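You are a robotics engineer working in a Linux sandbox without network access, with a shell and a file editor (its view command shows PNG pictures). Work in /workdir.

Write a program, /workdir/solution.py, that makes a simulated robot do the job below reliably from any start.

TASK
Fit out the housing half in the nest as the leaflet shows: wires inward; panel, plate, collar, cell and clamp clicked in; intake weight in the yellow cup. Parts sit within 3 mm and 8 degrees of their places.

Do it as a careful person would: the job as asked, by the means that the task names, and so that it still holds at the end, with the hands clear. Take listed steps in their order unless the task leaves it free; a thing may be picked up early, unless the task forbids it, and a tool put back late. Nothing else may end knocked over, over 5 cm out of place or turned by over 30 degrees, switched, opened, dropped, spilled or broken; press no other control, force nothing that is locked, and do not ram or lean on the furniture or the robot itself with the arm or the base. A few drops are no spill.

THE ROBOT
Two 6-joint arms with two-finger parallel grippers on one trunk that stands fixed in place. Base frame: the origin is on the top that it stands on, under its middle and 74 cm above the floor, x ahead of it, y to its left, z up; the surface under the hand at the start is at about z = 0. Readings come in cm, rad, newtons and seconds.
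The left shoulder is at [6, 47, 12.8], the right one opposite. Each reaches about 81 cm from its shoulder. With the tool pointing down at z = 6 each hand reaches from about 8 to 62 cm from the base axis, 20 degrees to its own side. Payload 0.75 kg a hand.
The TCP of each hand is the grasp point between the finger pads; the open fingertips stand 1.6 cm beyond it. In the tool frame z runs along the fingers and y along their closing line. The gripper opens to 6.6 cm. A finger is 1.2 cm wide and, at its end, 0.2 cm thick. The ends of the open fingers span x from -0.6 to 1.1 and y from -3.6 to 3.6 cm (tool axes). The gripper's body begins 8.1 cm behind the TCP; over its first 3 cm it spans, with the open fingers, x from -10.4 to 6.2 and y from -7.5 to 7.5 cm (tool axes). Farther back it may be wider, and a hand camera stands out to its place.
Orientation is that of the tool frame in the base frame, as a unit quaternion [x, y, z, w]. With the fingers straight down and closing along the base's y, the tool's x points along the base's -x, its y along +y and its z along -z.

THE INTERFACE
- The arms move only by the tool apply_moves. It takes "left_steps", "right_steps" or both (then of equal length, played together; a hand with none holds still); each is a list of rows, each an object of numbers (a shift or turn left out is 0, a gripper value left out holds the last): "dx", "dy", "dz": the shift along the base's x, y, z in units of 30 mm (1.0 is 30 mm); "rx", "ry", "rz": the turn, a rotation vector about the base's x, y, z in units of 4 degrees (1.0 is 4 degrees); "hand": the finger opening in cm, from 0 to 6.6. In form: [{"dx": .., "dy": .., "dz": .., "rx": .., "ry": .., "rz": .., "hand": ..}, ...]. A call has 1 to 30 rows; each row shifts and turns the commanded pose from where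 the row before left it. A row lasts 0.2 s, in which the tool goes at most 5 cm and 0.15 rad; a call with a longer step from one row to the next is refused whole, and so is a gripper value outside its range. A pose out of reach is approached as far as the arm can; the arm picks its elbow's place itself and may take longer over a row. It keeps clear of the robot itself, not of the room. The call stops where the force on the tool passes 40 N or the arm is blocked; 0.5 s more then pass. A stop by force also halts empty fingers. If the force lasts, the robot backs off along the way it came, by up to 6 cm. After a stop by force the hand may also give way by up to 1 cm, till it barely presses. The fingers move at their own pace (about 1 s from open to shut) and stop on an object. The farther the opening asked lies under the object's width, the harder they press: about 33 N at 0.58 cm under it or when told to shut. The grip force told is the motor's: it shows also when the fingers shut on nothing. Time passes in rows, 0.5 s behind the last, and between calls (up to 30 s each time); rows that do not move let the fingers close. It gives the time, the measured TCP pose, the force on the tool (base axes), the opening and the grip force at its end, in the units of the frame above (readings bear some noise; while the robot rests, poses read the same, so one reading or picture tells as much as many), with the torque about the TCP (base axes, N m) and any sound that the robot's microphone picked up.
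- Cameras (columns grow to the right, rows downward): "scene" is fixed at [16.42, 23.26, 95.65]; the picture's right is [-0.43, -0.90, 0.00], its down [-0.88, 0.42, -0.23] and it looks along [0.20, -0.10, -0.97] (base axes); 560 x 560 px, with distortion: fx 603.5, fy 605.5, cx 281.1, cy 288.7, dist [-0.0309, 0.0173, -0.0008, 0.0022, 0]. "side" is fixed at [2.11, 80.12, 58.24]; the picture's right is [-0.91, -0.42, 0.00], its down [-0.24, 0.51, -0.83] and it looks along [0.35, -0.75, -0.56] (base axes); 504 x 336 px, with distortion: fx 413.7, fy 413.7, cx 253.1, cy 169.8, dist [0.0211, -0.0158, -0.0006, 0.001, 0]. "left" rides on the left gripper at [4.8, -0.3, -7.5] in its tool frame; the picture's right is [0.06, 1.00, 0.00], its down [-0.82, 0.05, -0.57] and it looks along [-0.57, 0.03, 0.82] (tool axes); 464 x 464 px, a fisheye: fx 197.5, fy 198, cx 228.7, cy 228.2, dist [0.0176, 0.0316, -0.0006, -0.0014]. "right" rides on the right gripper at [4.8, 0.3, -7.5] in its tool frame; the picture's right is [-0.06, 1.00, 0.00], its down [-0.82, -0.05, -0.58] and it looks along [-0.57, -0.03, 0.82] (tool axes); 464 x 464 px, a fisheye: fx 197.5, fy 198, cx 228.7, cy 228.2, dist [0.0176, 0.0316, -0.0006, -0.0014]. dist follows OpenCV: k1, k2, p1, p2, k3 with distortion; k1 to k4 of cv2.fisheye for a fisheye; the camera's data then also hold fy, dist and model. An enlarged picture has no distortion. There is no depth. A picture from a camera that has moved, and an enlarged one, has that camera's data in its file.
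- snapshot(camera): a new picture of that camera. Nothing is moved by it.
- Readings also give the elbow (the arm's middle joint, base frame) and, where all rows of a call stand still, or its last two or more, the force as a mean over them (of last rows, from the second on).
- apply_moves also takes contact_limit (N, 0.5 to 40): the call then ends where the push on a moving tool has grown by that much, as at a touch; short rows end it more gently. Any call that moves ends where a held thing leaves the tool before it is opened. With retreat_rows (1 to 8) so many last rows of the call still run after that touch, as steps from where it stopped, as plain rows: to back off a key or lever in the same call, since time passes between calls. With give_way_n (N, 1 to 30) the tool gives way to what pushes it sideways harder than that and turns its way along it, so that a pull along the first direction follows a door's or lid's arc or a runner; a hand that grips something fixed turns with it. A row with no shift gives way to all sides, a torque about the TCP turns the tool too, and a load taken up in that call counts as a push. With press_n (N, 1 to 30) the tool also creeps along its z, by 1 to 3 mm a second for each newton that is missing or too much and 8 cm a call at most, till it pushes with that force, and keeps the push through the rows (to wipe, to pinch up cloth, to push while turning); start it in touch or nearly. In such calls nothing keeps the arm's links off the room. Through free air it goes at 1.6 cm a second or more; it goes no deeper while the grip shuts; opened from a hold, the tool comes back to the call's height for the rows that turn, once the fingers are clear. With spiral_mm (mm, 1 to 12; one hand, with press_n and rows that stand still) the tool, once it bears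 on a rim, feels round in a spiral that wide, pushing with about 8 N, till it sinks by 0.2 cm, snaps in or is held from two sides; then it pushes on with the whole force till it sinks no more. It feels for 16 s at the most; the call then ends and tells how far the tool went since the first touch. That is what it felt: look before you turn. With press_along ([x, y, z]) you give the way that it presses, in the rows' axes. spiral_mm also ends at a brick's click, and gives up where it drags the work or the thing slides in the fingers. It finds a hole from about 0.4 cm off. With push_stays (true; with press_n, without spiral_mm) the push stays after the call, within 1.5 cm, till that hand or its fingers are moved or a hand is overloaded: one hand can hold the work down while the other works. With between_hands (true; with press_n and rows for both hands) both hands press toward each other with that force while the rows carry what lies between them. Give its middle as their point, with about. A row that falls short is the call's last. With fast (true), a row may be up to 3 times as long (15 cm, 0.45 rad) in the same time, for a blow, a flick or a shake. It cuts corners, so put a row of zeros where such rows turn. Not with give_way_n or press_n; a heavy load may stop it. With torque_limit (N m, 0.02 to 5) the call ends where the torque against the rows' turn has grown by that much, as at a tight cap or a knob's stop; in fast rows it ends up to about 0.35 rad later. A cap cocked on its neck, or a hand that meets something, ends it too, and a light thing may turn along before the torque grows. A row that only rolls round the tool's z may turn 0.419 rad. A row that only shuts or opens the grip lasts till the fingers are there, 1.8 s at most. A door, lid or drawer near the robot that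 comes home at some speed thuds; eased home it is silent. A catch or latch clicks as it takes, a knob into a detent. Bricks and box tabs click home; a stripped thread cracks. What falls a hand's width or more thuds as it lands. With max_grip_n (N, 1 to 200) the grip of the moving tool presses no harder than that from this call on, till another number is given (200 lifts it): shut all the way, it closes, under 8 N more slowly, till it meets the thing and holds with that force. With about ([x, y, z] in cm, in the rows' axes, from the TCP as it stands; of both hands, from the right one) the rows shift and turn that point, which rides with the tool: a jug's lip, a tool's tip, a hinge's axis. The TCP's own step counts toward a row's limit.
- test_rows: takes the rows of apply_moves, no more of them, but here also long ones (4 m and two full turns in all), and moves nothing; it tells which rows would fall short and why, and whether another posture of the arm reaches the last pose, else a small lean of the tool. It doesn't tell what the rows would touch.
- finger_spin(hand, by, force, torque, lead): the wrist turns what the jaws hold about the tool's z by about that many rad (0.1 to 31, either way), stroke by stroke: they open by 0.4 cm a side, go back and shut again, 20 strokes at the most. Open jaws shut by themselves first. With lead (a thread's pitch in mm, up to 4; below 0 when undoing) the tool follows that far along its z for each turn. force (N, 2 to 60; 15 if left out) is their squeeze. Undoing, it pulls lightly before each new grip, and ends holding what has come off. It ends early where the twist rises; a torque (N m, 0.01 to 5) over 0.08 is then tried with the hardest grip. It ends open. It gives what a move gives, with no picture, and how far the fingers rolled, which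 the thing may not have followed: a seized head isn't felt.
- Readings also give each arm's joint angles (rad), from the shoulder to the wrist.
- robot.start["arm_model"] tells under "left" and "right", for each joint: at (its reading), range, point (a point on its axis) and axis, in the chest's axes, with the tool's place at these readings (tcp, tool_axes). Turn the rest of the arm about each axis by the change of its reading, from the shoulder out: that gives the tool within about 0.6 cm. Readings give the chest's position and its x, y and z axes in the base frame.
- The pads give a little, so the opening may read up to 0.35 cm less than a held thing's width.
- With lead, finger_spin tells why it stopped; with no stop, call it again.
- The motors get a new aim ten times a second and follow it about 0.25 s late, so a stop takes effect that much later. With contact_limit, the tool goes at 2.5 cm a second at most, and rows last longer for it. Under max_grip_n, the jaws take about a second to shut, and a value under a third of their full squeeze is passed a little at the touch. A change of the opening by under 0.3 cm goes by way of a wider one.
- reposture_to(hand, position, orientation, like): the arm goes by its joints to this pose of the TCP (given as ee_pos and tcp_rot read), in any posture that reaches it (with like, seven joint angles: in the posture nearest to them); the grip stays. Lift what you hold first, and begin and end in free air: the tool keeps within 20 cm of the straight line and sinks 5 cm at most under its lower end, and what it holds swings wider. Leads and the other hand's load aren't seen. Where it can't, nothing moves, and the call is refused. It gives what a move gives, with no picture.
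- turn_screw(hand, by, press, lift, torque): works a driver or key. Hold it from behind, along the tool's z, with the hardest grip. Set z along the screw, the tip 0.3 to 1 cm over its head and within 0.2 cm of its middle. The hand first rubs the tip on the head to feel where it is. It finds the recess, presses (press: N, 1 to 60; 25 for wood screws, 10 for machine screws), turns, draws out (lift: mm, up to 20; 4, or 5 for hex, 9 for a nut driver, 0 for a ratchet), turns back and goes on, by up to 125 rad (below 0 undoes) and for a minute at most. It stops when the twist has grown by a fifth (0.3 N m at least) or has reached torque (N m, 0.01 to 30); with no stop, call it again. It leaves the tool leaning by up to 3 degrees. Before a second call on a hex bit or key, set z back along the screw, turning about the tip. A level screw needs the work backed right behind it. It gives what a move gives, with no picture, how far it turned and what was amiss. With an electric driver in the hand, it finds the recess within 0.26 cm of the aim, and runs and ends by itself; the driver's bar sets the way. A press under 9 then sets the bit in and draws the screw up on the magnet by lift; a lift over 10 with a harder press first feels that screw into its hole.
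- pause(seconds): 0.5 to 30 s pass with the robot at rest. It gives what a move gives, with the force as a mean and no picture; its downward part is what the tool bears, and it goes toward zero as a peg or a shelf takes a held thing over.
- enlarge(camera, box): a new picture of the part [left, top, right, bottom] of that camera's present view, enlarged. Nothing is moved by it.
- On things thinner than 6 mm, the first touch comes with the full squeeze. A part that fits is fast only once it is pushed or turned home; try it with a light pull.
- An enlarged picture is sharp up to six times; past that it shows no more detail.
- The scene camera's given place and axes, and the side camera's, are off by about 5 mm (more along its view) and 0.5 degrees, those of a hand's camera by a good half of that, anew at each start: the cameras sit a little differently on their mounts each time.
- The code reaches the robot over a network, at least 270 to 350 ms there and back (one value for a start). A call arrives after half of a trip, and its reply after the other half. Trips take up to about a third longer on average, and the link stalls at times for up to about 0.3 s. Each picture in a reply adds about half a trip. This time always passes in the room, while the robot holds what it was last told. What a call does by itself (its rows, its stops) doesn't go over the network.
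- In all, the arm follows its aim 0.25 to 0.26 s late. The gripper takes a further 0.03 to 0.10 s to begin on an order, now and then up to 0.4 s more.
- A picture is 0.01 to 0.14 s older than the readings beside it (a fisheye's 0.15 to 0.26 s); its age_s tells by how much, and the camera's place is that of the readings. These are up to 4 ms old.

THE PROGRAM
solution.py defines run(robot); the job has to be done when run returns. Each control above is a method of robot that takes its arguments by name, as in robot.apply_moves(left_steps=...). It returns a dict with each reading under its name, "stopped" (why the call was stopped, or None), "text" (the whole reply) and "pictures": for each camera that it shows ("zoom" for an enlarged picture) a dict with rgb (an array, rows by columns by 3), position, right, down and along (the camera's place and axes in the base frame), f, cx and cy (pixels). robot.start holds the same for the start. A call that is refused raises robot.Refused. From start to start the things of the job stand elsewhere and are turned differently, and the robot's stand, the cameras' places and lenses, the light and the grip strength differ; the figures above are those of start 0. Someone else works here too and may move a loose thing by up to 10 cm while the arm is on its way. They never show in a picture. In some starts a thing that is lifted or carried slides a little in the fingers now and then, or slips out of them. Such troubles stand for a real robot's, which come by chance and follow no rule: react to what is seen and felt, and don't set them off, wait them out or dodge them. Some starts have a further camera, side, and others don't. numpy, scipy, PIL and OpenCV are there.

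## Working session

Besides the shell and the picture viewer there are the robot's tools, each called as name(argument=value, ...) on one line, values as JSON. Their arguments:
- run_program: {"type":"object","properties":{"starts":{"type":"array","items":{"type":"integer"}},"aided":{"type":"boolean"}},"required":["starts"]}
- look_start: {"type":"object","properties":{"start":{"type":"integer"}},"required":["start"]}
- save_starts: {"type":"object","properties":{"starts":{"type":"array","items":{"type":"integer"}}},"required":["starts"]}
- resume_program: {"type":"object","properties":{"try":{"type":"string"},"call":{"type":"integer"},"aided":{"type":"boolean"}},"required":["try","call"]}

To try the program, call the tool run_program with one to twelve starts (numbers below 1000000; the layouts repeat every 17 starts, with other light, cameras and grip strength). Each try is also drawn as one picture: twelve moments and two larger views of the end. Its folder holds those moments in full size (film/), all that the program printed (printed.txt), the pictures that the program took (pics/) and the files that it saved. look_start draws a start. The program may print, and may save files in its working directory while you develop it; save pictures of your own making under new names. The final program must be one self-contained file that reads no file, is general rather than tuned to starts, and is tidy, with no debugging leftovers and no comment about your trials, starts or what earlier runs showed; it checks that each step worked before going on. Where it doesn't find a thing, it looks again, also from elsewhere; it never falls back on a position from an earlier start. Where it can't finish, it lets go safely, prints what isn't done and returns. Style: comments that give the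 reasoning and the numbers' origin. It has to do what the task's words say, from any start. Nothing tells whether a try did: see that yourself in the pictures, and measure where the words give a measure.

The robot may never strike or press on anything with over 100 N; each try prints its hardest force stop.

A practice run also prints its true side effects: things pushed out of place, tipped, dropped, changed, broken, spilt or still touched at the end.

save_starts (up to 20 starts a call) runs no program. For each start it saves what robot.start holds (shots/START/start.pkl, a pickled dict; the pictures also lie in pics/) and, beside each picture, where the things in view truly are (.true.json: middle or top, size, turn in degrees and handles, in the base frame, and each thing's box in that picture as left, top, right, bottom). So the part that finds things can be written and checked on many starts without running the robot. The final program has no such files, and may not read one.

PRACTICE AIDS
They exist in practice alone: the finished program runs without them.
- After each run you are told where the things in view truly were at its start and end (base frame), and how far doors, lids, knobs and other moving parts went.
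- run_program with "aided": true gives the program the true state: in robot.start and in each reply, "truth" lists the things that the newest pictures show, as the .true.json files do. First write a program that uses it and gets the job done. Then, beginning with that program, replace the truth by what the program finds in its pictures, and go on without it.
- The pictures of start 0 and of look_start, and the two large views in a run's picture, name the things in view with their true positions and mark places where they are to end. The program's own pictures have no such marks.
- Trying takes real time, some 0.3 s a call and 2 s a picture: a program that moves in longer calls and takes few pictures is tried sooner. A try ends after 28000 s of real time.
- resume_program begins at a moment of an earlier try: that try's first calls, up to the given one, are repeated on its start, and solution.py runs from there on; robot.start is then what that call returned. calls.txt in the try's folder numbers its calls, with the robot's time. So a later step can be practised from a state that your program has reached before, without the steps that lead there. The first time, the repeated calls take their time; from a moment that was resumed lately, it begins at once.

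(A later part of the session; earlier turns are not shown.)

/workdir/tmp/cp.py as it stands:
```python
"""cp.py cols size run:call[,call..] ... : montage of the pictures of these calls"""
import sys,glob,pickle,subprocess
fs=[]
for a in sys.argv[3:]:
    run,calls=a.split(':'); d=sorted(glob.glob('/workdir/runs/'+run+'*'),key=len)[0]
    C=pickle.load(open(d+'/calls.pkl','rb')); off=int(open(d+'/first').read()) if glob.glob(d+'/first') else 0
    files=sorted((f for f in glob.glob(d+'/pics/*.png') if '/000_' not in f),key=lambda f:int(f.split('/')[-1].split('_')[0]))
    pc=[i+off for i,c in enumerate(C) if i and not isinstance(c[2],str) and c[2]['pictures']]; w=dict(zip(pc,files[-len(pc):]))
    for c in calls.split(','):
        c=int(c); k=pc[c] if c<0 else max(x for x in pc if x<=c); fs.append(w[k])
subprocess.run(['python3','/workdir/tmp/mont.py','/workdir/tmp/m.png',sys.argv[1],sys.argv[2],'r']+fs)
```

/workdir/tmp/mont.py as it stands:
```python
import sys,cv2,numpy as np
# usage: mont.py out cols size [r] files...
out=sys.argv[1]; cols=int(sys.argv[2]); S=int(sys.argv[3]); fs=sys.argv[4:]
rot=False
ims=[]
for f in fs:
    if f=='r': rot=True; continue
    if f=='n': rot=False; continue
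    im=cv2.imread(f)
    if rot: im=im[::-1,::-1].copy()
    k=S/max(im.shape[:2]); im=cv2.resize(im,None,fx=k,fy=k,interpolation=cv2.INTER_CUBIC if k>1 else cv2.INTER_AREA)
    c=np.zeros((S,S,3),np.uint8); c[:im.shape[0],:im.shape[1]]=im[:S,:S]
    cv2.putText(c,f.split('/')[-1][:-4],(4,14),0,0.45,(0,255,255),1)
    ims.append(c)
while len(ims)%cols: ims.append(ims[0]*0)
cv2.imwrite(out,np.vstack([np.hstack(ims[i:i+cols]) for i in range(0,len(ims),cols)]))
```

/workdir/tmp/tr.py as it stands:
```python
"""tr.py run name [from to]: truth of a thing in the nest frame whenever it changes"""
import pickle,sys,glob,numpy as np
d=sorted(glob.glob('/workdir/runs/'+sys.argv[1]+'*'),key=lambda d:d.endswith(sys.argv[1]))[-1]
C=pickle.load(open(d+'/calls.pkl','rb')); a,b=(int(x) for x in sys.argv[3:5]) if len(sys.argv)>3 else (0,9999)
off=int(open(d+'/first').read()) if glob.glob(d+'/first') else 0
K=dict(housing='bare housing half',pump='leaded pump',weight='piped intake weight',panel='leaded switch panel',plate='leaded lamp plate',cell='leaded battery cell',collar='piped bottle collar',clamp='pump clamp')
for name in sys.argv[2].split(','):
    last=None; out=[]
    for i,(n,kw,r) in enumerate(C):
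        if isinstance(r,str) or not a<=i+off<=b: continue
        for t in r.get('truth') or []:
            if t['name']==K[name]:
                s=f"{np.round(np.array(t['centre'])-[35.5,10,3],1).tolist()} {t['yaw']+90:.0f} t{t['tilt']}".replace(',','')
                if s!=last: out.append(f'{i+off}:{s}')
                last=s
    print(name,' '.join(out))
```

run_program(starts=[120,121,122,123,124,125,126,127,128,129,130,131], aided=true)

```text
start 120: the program ran to its end; ended at 1011 s after 335 calls; force stops 0; side effects: none; picture: runs/040_start120/film.png
truly, at the start (base frame, cm): bare housing half middle [28.1, 35.5, 0.8], turned -84.0 degrees; leaded pump middle [46.7, 9.7, 3.0], turned -90.0 degrees; piped intake weight middle [40.7, -3.6, 1.7], turned 90.0 degrees; leaded switch panel middle [46.7, 19.4, 3.0], turned -90.0 degrees; leaded lamp plate middle [46.7, 0.5, 3.0], turned -90.0 degrees; leaded battery cell middle [41.7, 13.8, 2.5], turned -180.0 degrees; piped bottle collar middle [44.3, 4.2, 3.0], turned -90.0 degrees; pump clamp middle [26.8, 30.6, 1.3], turned -67.0 degrees; short intake tube middle [41.2, 1.4, 2.0]; crank case middle [35.5, -13.5, 3.6], turned -90.0 degrees; large motor middle [44.0, -13.5, 3.2], turned -90.0 degrees; short feed tube middle [46.9, 5.0, 3.3]; diaphragm holder middle [27.0, -16.5, 0.7], turned -90.0 degrees; wobble plate middle [37.0, -21.5, 0.9], turned -90.0 degrees; black cell wire middle [43.6, 11.7, 1.7]; brass cam middle [45.0, -21.5, 0.6], turned -90.0 degrees
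truly, at the end (base frame, cm): bare housing half middle [29.5, 10.1, 2.0], turned -91.0 degrees; leaded pump middle [35.4, 9.8, 3.0], turned -91.0 degrees; piped intake weight middle [29.5, -3.6, 1.7], turned 91.0 degrees; leaded switch panel middle [35.5, 19.4, 3.0], turned -90.0 degrees; leaded lamp plate middle [35.3, 0.5, 3.0], turned -90.0 degrees; leaded battery cell middle [25.6, 18.4, 2.5], turned -91.0 degrees; piped bottle collar middle [32.9, 4.3, 3.0], turned -89.0 degrees; pump clamp middle [35.4, 11.3, 3.4], turned -91.0 degrees; diaphragm holder middle [27.0, -16.5, 0.7], turned -90.0 degrees; wobble plate middle [37.0, -21.5, 0.9], turned -90.0 degrees; crank case middle [35.5, -13.5, 3.6], turned -90.0 degrees; brass cam middle [45.0, -21.5, 0.6], turned -90.0 degrees; large motor middle [44.0, -13.5, 3.2], turned -90.0 degrees; pump head middle [44.5, -52.5, 1.2], turned -90.0 degrees; short intake tube middle [29.9, 1.5, 2.0]
KIND weight
seat_collar stopped in row 6 (right hand): the held thing left the tool; the commanded pose is now the measured one
MISPLACED -3.5
faults []
Done.

start 121: the program ran to its end; ended at 961 s after 312 calls; force stops 0; side effects: none; picture: runs/040_start121/film.png
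truly, at the start (base frame, cm): bare housing half middle [40.2, 36.0, 0.8], turned -92.0 degrees; leaded pump middle [46.7, 9.7, 3.0], turned -90.0 degrees; piped intake weight middle [40.7, -3.6, 1.7], turned 90.0 degrees; leaded switch panel middle [46.7, 19.4, 3.0], turned -90.0 degrees; leaded lamp plate middle [46.7, 0.5, 3.0], turned -90.0 degrees; leaded battery cell middle [41.7, 13.8, 2.5], turned -180.0 degrees; piped bottle collar middle [44.3, 4.2, 3.0], turned -90.0 degrees; pump clamp middle [25.4, 33.0, 1.3], turned -85.0 degrees; crank case middle [35.5, -13.5, 3.6], turned -90.0 degrees; diaphragm holder middle [27.0, -16.5, 0.7], turned -90.0 degrees; short intake tube middle [41.2, 1.4, 2.0]; large motor middle [44.0, -13.5, 3.2], turned -90.0 degrees; wobble plate middle [37.0, -21.5, 0.9], turned -90.0 degrees; short feed tube middle [46.9, 5.0, 3.3]; black cell wire middle [43.6, 11.7, 1.7]; red cell wire middle [43.4, 12.2, 1.7]
truly, at the end (base frame, cm): bare housing half middle [29.5, 10.1, 2.0], turned -90.0 degrees; leaded pump middle [35.5, 9.8, 3.0], turned -90.0 degrees; piped intake weight middle [29.6, -3.7, 1.7], turned 90.0 degrees; leaded switch panel middle [35.5, 19.4, 3.0], turned -90.0 degrees; leaded lamp plate middle [35.5, 0.5, 3.0], turned -89.0 degrees; leaded battery cell middle [25.6, 18.3, 2.6], turned -89.0 degrees; piped bottle collar middle [33.1, 4.3, 3.0], turned -89.0 degrees; pump clamp middle [35.5, 11.4, 3.4], turned -90.0 degrees; diaphragm holder middle [27.0, -16.5, 0.7], turned -90.0 degrees; wobble plate middle [37.0, -21.5, 0.9], turned -90.0 degrees; crank case middle [35.5, -13.5, 3.6], turned -90.0 degrees; valve plate middle [44.5, -43.5, 0.6], turned -90.0 degrees; brass cam middle [45.0, -21.5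, 0.6], turned -90.0 degrees; large motor middle [44.0, -13.5, 3.2], turned -90.0 degrees; pump head middle [44.5, -52.5, 1.2], turned -90.0 degrees; short intake tube middle [30.1, 1.4, 2.1]
KIND weight
seat_clamp the clamp is not where it should be
MISPLACED -2.6
faults []
Done.

start 122: the program ran to its end; ended at 888 s after 281 calls; force stops 0; side effects: none; picture: runs/040_start122/film.png
truly, at the start (base frame, cm): bare housing half middle [35.5, 35.7, 0.8], turned -95.0 degrees; leaded pump middle [46.7, 9.7, 3.0], turned -90.0 degrees; piped intake weight middle [40.7, -3.6, 1.7], turned 90.0 degrees; leaded switch panel middle [46.7, 19.4, 3.0], turned -90.0 degrees; leaded lamp plate middle [46.7, 0.5, 3.0], turned -90.0 degrees; leaded battery cell middle [41.7, 13.8, 2.5], turned -180.0 degrees; piped bottle collar middle [44.3, 4.2, 3.0], turned -90.0 degrees; pump clamp middle [14.9, 25.1, 1.3], turned -107.0 degrees; short intake tube middle [41.2, 1.4, 2.0]; crank case middle [35.5, -13.5, 3.6], turned -90.0 degrees; large motor middle [44.0, -13.5, 3.2], turned -90.0 degrees; short feed tube middle [46.9, 5.0, 3.3]; diaphragm holder middle [27.0, -16.5, 0.7], turned -90.0 degrees; wobble plate middle [37.0, -21.5, 0.9], turned -90.0 degrees; black cell wire middle [43.6, 11.7, 1.7]; red cell wire middle [43.4, 12.2, 1.7]
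truly, at the end (base frame, cm): bare housing half middle [29.6, 9.9, 2.0], turned -90.0 degrees; leaded pump middle [35.5, 9.7, 3.0], turned -90.0 degrees; piped intake weight middle [29.5, -3.8, 1.7], turned 90.0 degrees; leaded switch panel middle [35.5, 19.3, 3.0], turned -89.0 degrees; leaded lamp plate middle [35.6, 0.4, 3.0], turned -89.0 degrees; leaded battery cell middle [25.6, 18.1, 2.6], turned -90.0 degrees; piped bottle collar middle [33.1, 4.1, 3.0], turned -89.0 degrees; pump clamp middle [35.5, 11.2, 3.4], turned -90.0 degrees; diaphragm holder middle [27.0, -16.5, 0.7], turned -90.0 degrees; wobble plate middle [37.0, -21.5, 0.9], turned -90.0 degrees; crank case middle [35.5, -13.5, 3.6], turned -90.0 degrees; brass cam middle [45.0, -21.5, 0.6], turned -90.0 degrees; valve plate middle [44.5, -43.5, 0.6], turned -90.0 degrees; large motor middle [44.0, -13.5, 3.2], turned -90.0 degrees; pump head middle [44.5, -52.5, 1.2], turned -90.0 degrees; short intake tube middle [30.1, 1.3, 2.0]
KIND weight
MISPLACED -8.5
faults []
Done.

start 123: the program ran to its end; ended at 426 s after 124 calls; force stops 0; side effects: none; picture: runs/040_start123/film.png
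truly, at the start (base frame, cm): bare housing half middle [28.2, 35.2, 0.8], turned -101.0 degrees; leaded pump middle [46.7, 9.7, 3.0], turned -90.0 degrees; piped intake weight middle [40.7, -3.6, 1.7], turned 90.0 degrees; leaded switch panel middle [46.7, 19.4, 3.0], turned -90.0 degrees; leaded lamp plate middle [46.7, 0.5, 3.0], turned -90.0 degrees; leaded battery cell middle [41.7, 13.8, 2.5], turned -180.0 degrees; piped bottle collar middle [44.3, 4.2, 3.0], turned -90.0 degrees; pump clamp middle [13.1, 17.2, 1.3], turned -115.0 degrees; short intake tube middle [41.2, 1.4, 2.0]; crank case middle [35.5, -13.5, 3.6], turned -90.0 degrees; black motor wire middle [48.7, 16.5, 2.2]; large motor middle [44.0, -13.5, 3.2], turned -90.0 degrees; short feed tube middle [46.9, 5.0, 3.3]; red motor wire middle [49.8, 16.5, 2.0]; red cell wire middle [43.4, 12.2, 1.7]; black cell wire middle [43.6, 11.7, 1.7]
truly, at the end (base frame, cm): bare housing half middle [29.8, 10.0, 2.0], turned -90.0 degrees; leaded pump middle [35.8, 9.7, 3.0], turned -90.0 degrees; piped intake weight middle [29.9, -3.7, 1.7], turned 91.0 degrees; leaded switch panel middle [46.7, 19.4, 3.0], turned -90.0 degrees; leaded lamp plate middle [46.7, 0.5, 3.0], turned -90.0 degrees; leaded battery cell middle [25.9, 18.3, 2.6], turned -90.0 degrees; piped bottle collar middle [33.3, 4.2, 3.0], turned -89.0 degrees; pump clamp middle [13.1, 17.2, 1.3], turned -115.0 degrees; diaphragm holder middle [27.0, -16.5, 0.7], turned -90.0 degrees; wobble plate middle [37.0, -21.5, 0.9], turned -90.0 degrees; crank case middle [35.5, -13.5, 3.6], turned -90.0 degrees; brass cam middle [45.0, -21.5, 0.6], turned -90.0 degrees; valve plate middle [44.5, -43.5, 0.6], turned -90.0 degrees; large motor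 middle [44.0, -13.5, 3.2], turned -90.0 degrees; pump head middle [44.5, -52.5, 1.2], turned -90.0 degrees; short intake tube middle [30.4, 1.4, 1.9]
KIND weight
seat_pump the pump lies out of the fingers' reach
seat_pump the pump lies out of the fingers' reach
seat_pump the pump lies out of the fingers' reach
seat_pump the pump lies out of the fingers' reach
seat_pump the pump lies out of the fingers' reach
seat_pump the pump lies out of the fingers' reach
seat_pump the pump lies out of the fingers' reach
seat_pump the pump lies out of the fingers' reach
seat_pump the pump lies out of the fingers' reach
Not done: pump, clamp, weight, panel, plate

start 124: the program ran to its end; ended at 429 s after 146 calls; force stops 0; side effects: none; picture: runs/040_start124/film.png
truly, at the start (base frame, cm): bare housing half middle [29.1, 35.5, 0.8], turned -101.0 degrees; leaded pump middle [46.7, 9.7, 3.0], turned -90.0 degrees; piped intake weight middle [40.7, -3.6, 1.7], turned 90.0 degrees; leaded switch panel middle [46.7, 19.4, 3.0], turned -90.0 degrees; leaded lamp plate middle [46.7, 0.5, 3.0], turned -90.0 degrees; leaded battery cell middle [41.7, 13.8, 2.5], turned -180.0 degrees; piped bottle collar middle [44.3, 4.2, 3.0], turned -90.0 degrees; pump clamp middle [15.7, 26.9, 1.3], turned -66.0 degrees; short intake tube middle [41.2, 1.4, 2.0]; crank case middle [35.5, -13.5, 3.6], turned -90.0 degrees; large motor middle [44.0, -13.5, 3.2], turned -90.0 degrees; short feed tube middle [46.9, 5.0, 3.3]; diaphragm holder middle [27.0, -16.5, 0.7], turned -90.0 degrees; wobble plate middle [37.0, -21.5, 0.9], turned -90.0 degrees; black cell wire middle [43.6, 11.7, 1.7]; red cell wire middle [43.4, 12.2, 1.7]
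truly, at the end (base frame, cm): bare housing half middle [29.6, 10.2, 2.0], turned -92.0 degrees; leaded pump middle [46.7, 9.7, 3.0], turned -90.0 degrees; piped intake weight middle [40.7, -3.6, 1.7], turned 90.0 degrees; leaded switch panel middle [46.7, 19.4, 3.0], turned -90.0 degrees; leaded lamp plate middle [46.7, 0.5, 3.0], turned -90.0 degrees; leaded battery cell middle [37.3, 16.5, 2.6], turned 42.0 degrees; piped bottle collar middle [44.3, 4.2, 3.0], turned -90.0 degrees; pump clamp middle [15.7, 26.9, 1.3], turned -66.0 degrees; diaphragm holder middle [27.0, -16.5, 0.7], turned -90.0 degrees; wobble plate middle [37.0, -21.5, 0.9], turned -90.0 degrees; crank case middle [35.5, -13.5, 3.6], turned -90.0 degrees; brass cam middle [45.0, -21.5, 0.6], turned -90.0 degrees; valve plate middle [44.5, -43.5, 0.6], turned -90.0 degrees; large motor middle [44.0, -13.5, 3.2], turned -90.0 degrees; pump head middle [44.5, -52.5, 1.2], turned -90.0 degrees
KIND cell
DROP cell from [4.8 4.2 3. ] to [ 6.1  4.8 -0.6] 269 t38
seat_cell induced
seat_cell stopped in row 13 (left hand): the held thing left the tool; the commanded pose is now the measured one
seat_cell the cell lies out of the fingers' reach
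seat_cell the cell lies out of the fingers' reach
seat_cell the cell lies out of the fingers' reach
seat_cell the cell lies out of the fingers' reach
seat_cell the cell lies out of the fingers' reach
seat_cell the cell lies out of the fingers' reach
seat_cell the cell lies out of the fingers' reach
Not done: cell, collar, pump, clamp, weight, panel, plate

start 125: the program ran to its end; ended at 850 s after 281 calls; force stops 0; side effects: none; picture: runs/040_start125/film.png
truly, at the start (base frame, cm): bare housing half middle [27.5, 32.1, 0.8], turned -61.0 degrees; leaded pump middle [46.7, 9.7, 3.0], turned -90.0 degrees; piped intake weight middle [40.7, -3.6, 1.7], turned 90.0 degrees; leaded switch panel middle [46.7, 19.4, 3.0], turned -90.0 degrees; leaded lamp plate middle [46.7, 0.5, 3.0], turned -90.0 degrees; leaded battery cell middle [41.7, 13.8, 2.5], turned -180.0 degrees; piped bottle collar middle [44.3, 4.2, 3.0], turned -90.0 degrees; pump clamp middle [18.9, 26.5, 1.3], turned -123.0 degrees; crank case middle [35.5, -13.5, 3.6], turned -90.0 degrees; large motor middle [44.0, -13.5, 3.2], turned -90.0 degrees; short intake tube middle [41.2, 1.4, 2.0]; diaphragm holder middle [27.0, -16.5, 0.7], turned -90.0 degrees; red cell wire middle [43.4, 12.2, 1.7]; black cell wire middle [43.6, 11.7, 1.7]; black motor wire middle [48.7, 16.5, 2.2]; wobble plate middle [37.0, -21.5, 0.9], turned -90.0 degrees
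truly, at the end (base frame, cm): bare housing half middle [29.5, 10.1, 2.0], turned -90.0 degrees; leaded pump middle [35.4, 9.9, 3.0], turned -90.0 degrees; piped intake weight middle [29.6, -3.6, 1.7], turned 91.0 degrees; leaded switch panel middle [35.4, 19.5, 3.0], turned -90.0 degrees; leaded lamp plate middle [35.4, 0.6, 3.0], turned -89.0 degrees; leaded battery cell middle [25.5, 18.3, 2.6], turned -90.0 degrees; piped bottle collar middle [33.0, 4.3, 3.0], turned -89.0 degrees; pump clamp middle [35.4, 11.4, 3.4], turned -90.0 degrees; diaphragm holder middle [27.0, -16.5, 0.7], turned -90.0 degrees; wobble plate middle [37.0, -21.5, 0.9], turned -90.0 degrees; crank case middle [35.5, -13.5, 3.6], turned -90.0 degrees; brass cam middle [45.0, -21.5, 0.6], turned -90.0 degrees; valve plate middle [44.5, -43.5, 0.6], turned -90.0 degrees; large motor middle [44.0, -13.5, 3.2], turned -90.0 degrees; pump head middle [44.5, -52.5, 1.2], turned -90.0 degrees; short intake tube middle [30.0, 1.5, 2.0]
KIND cell
DROP cell from [-2.7  6.   3.4] to [-3.1  5.2  0.1] -78 t39
seat_cell induced
faults []
Done.

start 126: the program ran to its end; ended at 1572 s after 483 calls; force stops 0; side effects: none; picture: runs/040_start126/film.png
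truly, at the start (base frame, cm): bare housing half middle [37.7, 34.9, 0.8], turned -79.0 degrees; leaded pump middle [46.7, 9.7, 3.0], turned -90.0 degrees; piped intake weight middle [40.7, -3.6, 1.7], turned 90.0 degrees; leaded switch panel middle [46.7, 19.4, 3.0], turned -90.0 degrees; leaded lamp plate middle [46.7, 0.5, 3.0], turned -90.0 degrees; leaded battery cell middle [41.7, 13.8, 2.5], turned -180.0 degrees; piped bottle collar middle [44.3, 4.2, 3.0], turned -90.0 degrees; pump clamp middle [19.3, 31.3, 1.3], turned -118.0 degrees; short intake tube middle [41.2, 1.4, 2.0]; crank case middle [35.5, -13.5, 3.6], turned -90.0 degrees; large motor middle [44.0, -13.5, 3.2], turned -90.0 degrees; short feed tube middle [46.9, 5.0, 3.3]; diaphragm holder middle [27.0, -16.5, 0.7], turned -90.0 degrees; red cell wire middle [43.4, 12.2, 1.7]; black cell wire middle [43.6, 11.7, 1.7]; black motor wire middle [48.7, 16.5, 2.2]
truly, at the end (base frame, cm): bare housing half middle [29.6, 10.0, 2.0], turned -90.0 degrees; leaded pump middle [35.5, 9.8, 3.0], turned -90.0 degrees; piped intake weight middle [29.7, -3.7, 1.7], turned 91.0 degrees; leaded switch panel middle [35.5, 19.4, 3.0], turned -90.0 degrees; leaded lamp plate middle [35.6, 0.5, 3.0], turned -90.0 degrees; leaded battery cell middle [25.6, 18.2, 2.5], turned -88.0 degrees; piped bottle collar middle [33.1, 4.2, 3.0], turned -88.0 degrees; pump clamp middle [35.5, 11.3, 3.4], turned -90.0 degrees; diaphragm holder middle [27.0, -16.5, 0.7], turned -90.0 degrees; wobble plate middle [37.0, -21.5, 0.9], turned -90.0 degrees; crank case middle [35.5, -13.5, 3.6], turned -90.0 degrees; brass cam middle [45.0, -21.5, 0.6], turned -90.0 degrees; large motor middle [44.0, -13.5, 3.2], turned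 -90.0 degrees; pump head middle [44.5, -52.5, 1.2], turned -90.0 degrees; short intake tube middle [30.2, 1.3, 2.0]
KIND cell
DROP cell from [1.  5.1 3.2] to [-0.3  5.8 -0.4] -55 t59
seat_cell induced
seat_panel the panel has sprung out again
seat_panel the panel has sprung out again
seat_panel the panel did not click in
seat_panel the housing is not where it should be
seat_panel the panel did not click in
seat_panel the panel did not click in
faults []
Done.

start 127: the program ran to its end; ended at 1512 s after 449 calls; force stops 0; side effects: none; picture: runs/040_start127/film.png
truly, at the start (base frame, cm): bare housing half middle [32.3, 34.7, 0.8], turned -85.0 degrees; leaded pump middle [46.7, 9.7, 3.0], turned -90.0 degrees; piped intake weight middle [40.7, -3.6, 1.7], turned 90.0 degrees; leaded switch panel middle [46.7, 19.4, 3.0], turned -90.0 degrees; leaded lamp plate middle [46.7, 0.5, 3.0], turned -90.0 degrees; leaded battery cell middle [41.7, 13.8, 2.5], turned -180.0 degrees; piped bottle collar middle [44.3, 4.2, 3.0], turned -90.0 degrees; pump clamp middle [13.1, 20.0, 1.3], turned -76.0 degrees; crank case middle [35.5, -13.5, 3.6], turned -90.0 degrees; large motor middle [44.0, -13.5, 3.2], turned -90.0 degrees; short intake tube middle [41.2, 1.4, 2.0]; diaphragm holder middle [27.0, -16.5, 0.7], turned -90.0 degrees; short feed tube middle [46.9, 5.0, 3.3]; wobble plate middle [37.0, -21.5, 0.9], turned -90.0 degrees; brass cam middle [45.0, -21.5, 0.6], turned -90.0 degrees; black cell wire middle [43.6, 11.7, 1.7]
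truly, at the end (base frame, cm): bare housing half middle [29.6, 10.0, 2.0], turned -89.0 degrees; leaded pump middle [46.8, 9.4, 3.0], turned -90.0 degrees; piped intake weight middle [40.3, -3.5, 1.7], turned 86.0 degrees; leaded switch panel middle [46.7, 19.4, 3.0], turned -90.0 degrees; leaded lamp plate middle [46.7, 0.5, 3.0], turned -90.0 degrees; leaded battery cell middle [25.6, 18.2, 2.6], turned -90.0 degrees; piped bottle collar middle [44.4, 4.1, 3.0], turned -91.0 degrees; pump clamp middle [13.1, 20.0, 1.3], turned -76.0 degrees; diaphragm holder middle [27.0, -16.5, 0.7], turned -90.0 degrees; wobble plate middle [37.0, -21.5, 0.9], turned -90.0 degrees; crank case middle [35.5, -13.5, 3.6], turned -90.0 degrees; brass cam middle [45.0, -21.5, 0.6], turned -90.0 degrees; large motor middle [44.0, -13.5, 3.2], turned -90.0 degrees; valve plate middle [44.5, -43.5, 0.6], turned -90.0 degrees
KIND pump
DROP pump from [2.5 0.  4.7] to [ 3.6 -0.7  1.9] -12 t25
seat_collar induced
seat_collar a pose is out of reach
seat_collar a pose is out of reach
seat_collar a pose is out of reach
seat_collar a pose is out of reach
seat_collar a pose is out of reach
seat_collar a pose is out of reach
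seat_collar a pose is out of reach
seat_collar a pose is out of reach
Not done: collar, pump, clamp, weight, panel, plate

start 128: the program ran to its end; ended at 1139 s after 343 calls; force stops 0; side effects: none; picture: runs/040_start128/film.png
truly, at the start (base frame, cm): bare housing half middle [37.7, 33.3, 0.8], turned -93.0 degrees; leaded pump middle [46.7, 9.7, 3.0], turned -90.0 degrees; piped intake weight middle [40.7, -3.6, 1.7], turned 90.0 degrees; leaded switch panel middle [46.7, 19.4, 3.0], turned -90.0 degrees; leaded lamp plate middle [46.7, 0.5, 3.0], turned -90.0 degrees; leaded battery cell middle [41.7, 13.8, 2.5], turned -180.0 degrees; piped bottle collar middle [44.3, 4.2, 3.0], turned -90.0 degrees; pump clamp middle [14.8, 17.6, 1.3], turned -59.0 degrees; short intake tube middle [41.2, 1.4, 2.0]; crank case middle [35.5, -13.5, 3.6], turned -90.0 degrees; large motor middle [44.0, -13.5, 3.2], turned -90.0 degrees; short feed tube middle [46.9, 5.0, 3.3]; diaphragm holder middle [27.0, -16.5, 0.7], turned -90.0 degrees; wobble plate middle [37.0, -21.5, 0.9], turned -90.0 degrees; black cell wire middle [43.6, 11.7, 1.7]; red cell wire middle [43.4, 12.2, 1.7]
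truly, at the end (base frame, cm): bare housing half middle [29.5, 10.1, 2.0], turned -90.0 degrees; leaded pump middle [35.4, 9.8, 3.0], turned -90.0 degrees; piped intake weight middle [29.4, -3.6, 1.7], turned 90.0 degrees; leaded switch panel middle [35.5, 19.5, 3.0], turned -90.0 degrees; leaded lamp plate middle [35.3, 0.6, 3.0], turned -89.0 degrees; leaded battery cell middle [25.6, 18.4, 2.5], turned -90.0 degrees; piped bottle collar middle [32.9, 4.3, 3.0], turned -90.0 degrees; pump clamp middle [35.4, 11.4, 3.4], turned -90.0 degrees; diaphragm holder middle [27.0, -16.5, 0.7], turned -90.0 degrees; wobble plate middle [37.0, -21.5, 0.9], turned -90.0 degrees; crank case middle [35.5, -13.5, 3.6], turned -90.0 degrees; brass cam middle [45.0, -21.5, 0.6], turned -90.0 degrees; valve plate middle [44.5, -43.5, 0.6], turned -90.0 degrees; large motor middle [44.0, -13.5, 3.2], turned -90.0 degrees; pump head middle [44.5, -52.5, 1.2], turned -90.0 degrees; short intake tube middle [29.9, 1.5, 2.0]
KIND pump
DROP pump from [0.1 0.1 5. ] to [ 0.2 -0.9  1.7] 4 t33
seat_collar induced
faults []
Done.

start 129: the program ran to its end; ended at 941 s after 291 calls; force stops 0; side effects: none; picture: runs/040_start129/film.png
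truly, at the start (base frame, cm): bare housing half middle [33.0, 37.4, 0.8], turned -97.0 degrees; leaded pump middle [46.7, 9.7, 3.0], turned -90.0 degrees; piped intake weight middle [40.7, -3.6, 1.7], turned 90.0 degrees; leaded switch panel middle [46.7, 19.4, 3.0], turned -90.0 degrees; leaded lamp plate middle [46.7, 0.5, 3.0], turned -90.0 degrees; leaded battery cell middle [41.7, 13.8, 2.5], turned -180.0 degrees; piped bottle collar middle [44.3, 4.2, 3.0], turned -90.0 degrees; pump clamp middle [26.7, 31.9, 1.3], turned -99.0 degrees; short intake tube middle [41.2, 1.4, 2.0]; crank case middle [35.5, -13.5, 3.6], turned -90.0 degrees; large motor middle [44.0, -13.5, 3.2], turned -90.0 degrees; short feed tube middle [46.9, 5.0, 3.3]; diaphragm holder middle [27.0, -16.5, 0.7], turned -90.0 degrees; black cell wire middle [43.6, 11.7, 1.7]; red cell wire middle [43.4, 12.2, 1.7]; wobble plate middle [37.0, -21.5, 0.9], turned -90.0 degrees
truly, at the end (base frame, cm): bare housing half middle [29.5, 10.1, 2.0], turned -90.0 degrees; leaded pump middle [35.4, 9.9, 3.0], turned -90.0 degrees; piped intake weight middle [29.4, -3.6, 1.7], turned 90.0 degrees; leaded switch panel middle [35.5, 19.4, 3.0], turned -89.0 degrees; leaded lamp plate middle [35.4, 0.5, 3.0], turned -90.0 degrees; leaded battery cell middle [25.6, 18.3, 2.5], turned -90.0 degrees; piped bottle collar middle [33.0, 4.3, 3.0], turned -89.0 degrees; pump clamp middle [35.4, 11.4, 3.4], turned -90.0 degrees; diaphragm holder middle [27.0, -16.5, 0.7], turned -90.0 degrees; wobble plate middle [37.0, -21.5, 0.9], turned -90.0 degrees; crank case middle [35.5, -13.5, 3.6], turned -90.0 degrees; valve plate middle [44.5, -43.5, 0.6], turned -90.0 degrees; brass cam middle [45.0, -21.5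, 0.6], turned -90.0 degrees; large motor middle [44.0, -13.5, 3.2], turned -90.0 degrees; pump head middle [44.5, -52.5, 1.2], turned -90.0 degrees; short intake tube middle [30.0, 1.5, 2.0]
KIND collar
DROP collar from [ 6.7 -5.6  4.1] to [ 7.  -5.3  3.3] -1 t21
seat_collar induced
faults []
Done.

start 130: the program ran to its end; ended at 728 s after 213 calls; force stops 0; side effects: none; picture: runs/040_start130/film.png
truly, at the start (base frame, cm): bare housing half middle [26.6, 36.6, 0.8], turned -98.0 degrees; leaded pump middle [46.7, 9.7, 3.0], turned -90.0 degrees; piped intake weight middle [40.7, -3.6, 1.7], turned 90.0 degrees; leaded switch panel middle [46.7, 19.4, 3.0], turned -90.0 degrees; leaded lamp plate middle [46.7, 0.5, 3.0], turned -90.0 degrees; leaded battery cell middle [41.7, 13.8, 2.5], turned -180.0 degrees; piped bottle collar middle [44.3, 4.2, 3.0], turned -90.0 degrees; pump clamp middle [20.4, 32.5, 1.3], turned -112.0 degrees; crank case middle [35.5, -13.5, 3.6], turned -90.0 degrees; large motor middle [44.0, -13.5, 3.2], turned -90.0 degrees; short intake tube middle [41.2, 1.4, 2.0]; diaphragm holder middle [27.0, -16.5, 0.7], turned -90.0 degrees; wobble plate middle [37.0, -21.5, 0.9], turned -90.0 degrees; short feed tube middle [46.9, 5.0, 3.3]; brass cam middle [45.0, -21.5, 0.6], turned -90.0 degrees; red cell wire middle [43.4, 12.2, 1.7]
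truly, at the end (base frame, cm): bare housing half middle [29.6, 10.2, 2.0], turned -92.0 degrees; leaded pump middle [35.5, 9.8, 3.0], turned -92.0 degrees; piped intake weight middle [29.4, -3.5, 1.7], turned 92.0 degrees; leaded switch panel middle [42.8, 24.5, 0.4], turned 85.0 degrees; leaded lamp plate middle [46.6, 1.9, 3.0], turned -90.0 degrees; leaded battery cell middle [25.9, 18.6, 2.5], turned -92.0 degrees; piped bottle collar middle [32.9, 4.3, 3.0], turned -91.0 degrees; pump clamp middle [35.6, 11.3, 3.4], turned -92.0 degrees; diaphragm holder middle [27.0, -16.5, 0.7], turned -90.0 degrees; wobble plate middle [37.0, -21.5, 0.9], turned -90.0 degrees; crank case middle [35.5, -13.5, 3.6], turned -90.0 degrees; brass cam middle [45.0, -21.5, 0.6], turned -90.0 degrees; large motor middle [44.0, -13.5, 3.2], turned -90.0 degrees; short intake tube middle [29.9, 1.6, 2.0]
KIND panel
DROP panel from [-2.4 11.4  3.8] to [ 0.2 12.6 -1.5] 173 t131
seat_panel induced
seat_panel the panel lies out of the fingers' reach
seat_panel the panel lies out of the fingers' reach
seat_panel the panel lies out of the fingers' reach
seat_panel the panel lies out of the fingers' reach
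seat_panel the panel lies out of the fingers' reach
seat_panel the panel lies out of the fingers' reach
seat_panel the panel lies out of the fingers' reach
seat_panel the panel lies out of the fingers' reach
Not done: panel, plate

start 131: the program ran to its end; ended at 1119 s after 336 calls; force stops 0; side effects: none; picture: runs/040_start131/film.png
truly, at the start (base frame, cm): bare housing half middle [40.9, 35.3, 0.8], turned -66.0 degrees; leaded pump middle [46.7, 9.7, 3.0], turned -90.0 degrees; piped intake weight middle [40.7, -3.6, 1.7], turned 90.0 degrees; leaded switch panel middle [46.7, 19.4, 3.0], turned -90.0 degrees; leaded lamp plate middle [46.7, 0.5, 3.0], turned -90.0 degrees; leaded battery cell middle [41.7, 13.8, 2.5], turned -180.0 degrees; piped bottle collar middle [44.3, 4.2, 3.0], turned -90.0 degrees; pump clamp middle [14.6, 17.2, 1.3], turned -117.0 degrees; crank case middle [35.5, -13.5, 3.6], turned -90.0 degrees; short intake tube middle [41.2, 1.4, 2.0]; diaphragm holder middle [27.0, -16.5, 0.7], turned -90.0 degrees; large motor middle [44.0, -13.5, 3.2], turned -90.0 degrees; short feed tube middle [46.9, 5.0, 3.3]; wobble plate middle [37.0, -21.5, 0.9], turned -90.0 degrees; black cell wire middle [43.6, 11.7, 1.7]; red cell wire middle [43.4, 12.2, 1.7]
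truly, at the end (base frame, cm): bare housing half middle [29.5, 10.0, 2.0], turned -90.0 degrees; leaded pump middle [35.5, 9.7, 3.0], turned -90.0 degrees; piped intake weight middle [29.5, -3.7, 1.7], turned 91.0 degrees; leaded switch panel middle [35.5, 19.3, 3.0], turned -89.0 degrees; leaded lamp plate middle [35.4, 0.4, 3.0], turned -89.0 degrees; leaded battery cell middle [25.6, 18.2, 2.5], turned -90.0 degrees; piped bottle collar middle [33.0, 4.1, 3.0], turned -89.0 degrees; pump clamp middle [35.5, 11.2, 3.4], turned -90.0 degrees; diaphragm holder middle [27.0, -16.5, 0.7], turned -90.0 degrees; wobble plate middle [37.0, -21.5, 0.9], turned -90.0 degrees; crank case middle [35.5, -13.5, 3.6], turned -90.0 degrees; brass cam middle [45.0, -21.5, 0.6], turned -90.0 degrees; valve plate middle [44.5, -43.5, 0.6], turned -90.0 degrees; large motor middle [44.0, -13.5, 3.2], turned -90.0 degrees; pump head middle [44.5, -52.5, 1.2], turned -90.0 degrees; short intake tube middle [30.0, 1.3, 2.0]
KIND plate
DROP plate from [  9.1 -10.2   2.7] to [ 8.3 -8.9 -0.1] -15 t45
seat_plate induced
faults []
Done.
```

```bash
cd /workdir; ./LL 040_start123 85 118 | head -50; python3 tmp/tr.py 040_start123 housing,pump 70 130
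```

```text
 85 settle 1 [-0.02 0.04 0.2] [0.05 0 -0.04]
 87 fit 81 v2 h0.89[0.12 0.03 0.43] pump 0.54/109 [0.04 -0.01 2.02 0.01 -0.46 0.09] n0.78
 87 fit 82 v2 h0.88[0.12 0.03 0.42] pump 0.53/99 [-0.02 0.65 1.58 2.3 -0.61 -0.71] n0.78
 89 fit 84 v2 h0.84[0.12 0.01 0.28] collar 0.33/52 [-2.05 -5.59 1.9 0.33 0.03 0.04] n0.78
 91 settle 2 [0.03 0.04 0.09] [0.07 -0.06 0.03]
 92 TEXT None heard: snap
 92 press 9 True off [-0.13 0.03 -0.09] F [4.9 9.1 -1.1]
 93 fingers right 2.5 -> 2.47 tip [-2.26 -5.42 0.96 0.1 25.35 -89.47]
 96 STEP seat_pump
 98 fit 86 v2 h0.86[0.32 -0.03 0.29] pump 0.42/86 [0 -0.1 0.91 0.09 -0.17 0.14] n0.73
 98 fit 87 v2 h0.86[0.32 -0.03 0.29] pump 0.46/92 [0 -0.09 0.91 1.22 -0.2 -0.02] n0.73
 99 settle 1 [-0.03 -0.04 -0.08]
100 fingers left 3.22 -> 3.23 tip [0.31 1.47 0.47 0.6 28.26 91.95]
103 fit 89 v2 h0.83[0.29 -0.03 -0.43] pump 0.67/147 [0.32 0.05 0.01 -0.02 -0.02 -0.16] n0.76
103 plan pump [0.32 0.05 0 0 -78 -0.16]
103 PRINT seat_pump the pump lies out of the fingers' reach
105 fit 91 v2 h0.85[0.25 -0.02 -0.36] pump 0.66/145 [0.28 0.05 0.01 -0.1 -78.02 0.13] n0.80
105 plan pump [0.28 0.05 0 0 -78 0.03]
105 PRINT seat_pump the pump lies out of the fingers' reach
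107 fit 93 v2 h0.84[0.25 0.01 -0.29] pump 0.72/160 [0.28 0.07 0.01 -0.09 -78.01 0.19] n0.82
107 plan pump [0.28 0.07 0 0 -78 0.1]
107 PRINT seat_pump the pump lies out of the fingers' reach
109 fit 95 v2 h0.82[0.22 0 -0.29] pump 0.68/151 [0.25 0.07 0.01 -0.13 -78.01 0.22] n0.71
109 plan pump [0.25 0.07 0 0 -78 0.1]
109 PRINT seat_pump the pump lies out of the fingers' reach
111 fit 97 v2 h0.84[0.25 0.02 -0.27] pump 0.70/158 [0.28 0.08 0.01 -0.12 -78.01 0.25] n0.86
111 plan pump [0.28 0.08 0 0 -78 0.14]
111 PRINT seat_pump the pump lies out of the fingers' reach
113 fit 99 v2 h0.83[0.24 0.03 -0.26] pump 0.72/160 [0.26 0.09 0.01 -0.1 -78.01 0.26] n0.81
113 plan pump [0.26 0.09 0 0 -78 0.17]
113 PRINT seat_pump the pump lies out of the fingers' reach
115 fit 101 v2 h0.83[0.22 0.02 -0.25] pump 0.74/165 [0.25 0.08 0.01 -0.12 -78.01 0.31] n0.77
115 plan pump [0.25 0.08 0 0 -78 0.19]
115 PRINT seat_pump the pump lies out of the fingers' reach
117 fit 103 v2 h0.84[0.23 0.01 -0.3] pump 0.67/150 [0.26 0.08 0.01 -0.13 -78.02 0.3] n0.82
117 plan pump [0.26 0.08 0 0 -78 0.17]
117 PRINT seat_pump the pump lies out of the fingers' reach
housing 70:[-5.9 0.0 -1.0] 0 t0 91:[-5.8 -0.1 -1.0] 0 t0 92:[-5.7 -0.1 -1.0] 0 t0 93:[-5.6 -0.1 -0.9] 0 t0 99:[-5.6 -0.1 -0.8] 0 t1 100:[-5.7 0.0 -1.0] 0 t0
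pump 70:[11.2 -0.3 0.1] 0 t0 71:[11.2 -0.3 0.1] 0 t1 72:[11.2 -0.3 0.2] 0 t1 76:[11.2 -0.4 0.2] 0 t1 77:[11.2 -0.3 0.2] 0 t1 79:[11.2 -0.3 4.0] 0 t1 80:[0.1 -0.4 3.0] 0 t1 85:[0.0 -0.3 2.0] 1 t1 88:[0.1 -0.4 2.0] 1 t1 90:[0.2 -0.9 1.3] 2 t2 91:[0.2 -1.0 1.4] 1 t2 92:[0.1 -1.1 1.4] 1 t2 93:[0.1 -1.0 1.4] 1 t2 99:[0.3 -1.1 1.1] 1 t3 100:[0.3 -0.3 0.0] 0 t2
```

```bash
cd /workdir; grep -E "PRINT|plan |fingers .* 0 ->|TEXT.*(out of reach|stopped)" runs/040_start127/log.txt | awk '$1>80' | sed 's/  */ /g; s/\[ /[/g; s/ \]/]/g; s/PRINT //; s/\([0-9]\.[0-9]\)[0-9]\([] ]\)/\1\2/g; s/TEXT None//; s/ hand out of reach, approached as far as the arm can://' | cut -c1-150 | head -30
```

```text
 81 DROP pump from [2.5 0. 4.7] to [3.6 -0.7 1.9] -12 t25
 81 seat_collar induced
 82 fingers left 0 -> 0.0 tip [2.3 2.1 4.4 0.2 24.7 90.5]
 85 fingers right 0 -> 1.6 tip [0.1 -5.5 5.3 -0.0 24.9 -89.7]
102 plan pump [4.1 -0.3 0.8 -10.4 -0.3 -12.1]
102 plan left 2.4 tip [0. 0.9 -0.4] slant 5 5 goal [11. 0. 0. 0. 0. 0.]
114 fingers left 0 -> 2.2 tip [4.2 0.7 0.5 -0.4 -4.6 -100.1]
163 fingers left 0 -> 2.3 tip [11.0 2.1 -0.1 3.3 28.6 91.5]
165  right row 8 (row 8: the arm is stretched; short by 0.4 cm and 0.0 rad)
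165 seat_collar a pose is out of reach
166 fingers left 0 -> 2.3 tip [11.1 2.1 -0.0 3.3 28.6 91.5]
167  right row 4 (row 4: the arm is stretched; short by 1.0 cm and 0.0 rad)
198 fingers left 0 -> 2.3 tip [11.1 2.0 -0.3 -1.8 29.2 90.2]
200  right row 9 (row 9: the arm is stretched; short by 1.8 cm and 0.035 rad)
200 seat_collar a pose is out of reach
201 fingers left 0 -> 2.3 tip [11.1 2. -0.3 -1.9 29.3 90.1]
216  right row 4 (row 4: the arm is stretched; short by 1.0 cm and 0.0 rad)
237 fingers left 0 -> 2.2 tip [11.1 1.9 -0.2 -0.9 29.0 89.5]
239  right row 9 (row 9: the arm is stretched; short by 1.7 cm and 0.035 rad)
239 seat_collar a pose is out of reach
240 fingers left 0 -> 2.2 tip [11.1 1.8 -0.1 -1.0 29.1 89.5]
241  right row 1 (row 1: the arm is stretched; short by 0.6 cm and 0.0 rad)
242  right row 3 (row 3: the arm is stretched; short by 1.1 cm and 0.0 rad)
277 fingers left 0 -> 2.2 tip [11.0 2.1 -0.0 3.0 29.0 90.6]
279  right row 9 (row 9: the arm is stretched; short by 1.8 cm and 0.035 rad)
279 seat_collar a pose is out of reach
280 fingers left 0 -> 2.2 tip [11.1 2.1 -0.0 3.1 29.0 90.7]
315 fingers left 0 -> 2.3 tip [11.0 2. -0.4 5.9 29.6 92.3]
317  right row 9 (row 9: the arm is stretched; short by 1.6 cm and 0.017 rad)
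317 seat_collar a pose is out of reach
```

```bash
cd /workdir; grep -E "v3 collar|v2 .*collar" runs/040_start127/log.txt | awk '$1>85 && $1<205' | sed 's/  */ /g; s/\[ /[/g; s/ \]/]/g; s/housing [0-9.]*\/[0-9]* \[[^]]*\] | //' | cut -c1-90 | awk '{k=$1; if(k!=l||c<3){print; c++}; if(k!=l)c=0; l=k}' | head -24; python3 tmp/tr.py 040_start127 collar 80 205; python3 tmp/cp.py 3 520 040_start123:102,103,105
```

```text
153 fit 110 v3 collar 0.75/206 [8.6 -5.54 0.52 2.27 14.41 -6.41]
153 fit 111 v3 collar 0.73/202 [8.59 -5.54 0.52 3.38 14.35 -7.05]
153 fit 112 v3 collar 0.71/198 [8.56 -5.53 0.53 7.19 16.95 -7.41]
153 fit 113 v3 collar 0.71/198 [8.55 -5.53 0.55 -0.24 17.39 -7.2]
collar 80:[0.2 -5.7 4.6] 0 t1 81:[0.2 -5.7 4.7] 0 t1 84:[0.2 -5.7 4.8] 1 t1 86:[0.4 -5.7 1.8] 0 t2 87:[0.6 -5.9 1.4] -2 t3 88:[0.6 -5.9 1.4] -3 t3 114:[0.6 -5.8 1.4] -2 t3 115:[0.6 -5.6 2.7] -3 t10 116:[8.7 -5.2 1.4] -12 t6 119:[8.6 -5.3 1.2] -15 t7 122:[8.6 -5.5 0.6] -10 t13 123:[8.6 -5.6 0.6] -8 t13 124:[8.6 -5.6 0.4] -9 t14 125:[8.6 -5.6 0.4] -8 t14 126:[8.6 -5.5 0.5] -7 t13 166:[8.6 -5.5 0.5] -7 t12 169:[8.5 -5.5 0.6] -6 t12 170:[9.0 -5.5 0.2] -4 t7 173:[8.8 -5.8 0.0] -4 t2 174:[8.9 -5.9 0.0] -5 t2 176:[8.8 -5.8 0.0] -4 t0 198:[8.9 -5.8 0.0] -4 t0 199:[8.8 -5.8 0.0] -4 t0 200:[8.8 -5.9 0.0] -4 t0 202:[8.9 -5.8 0.0] -4 t1 203:[8.9 -5.6 0.1] -3 t6
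```

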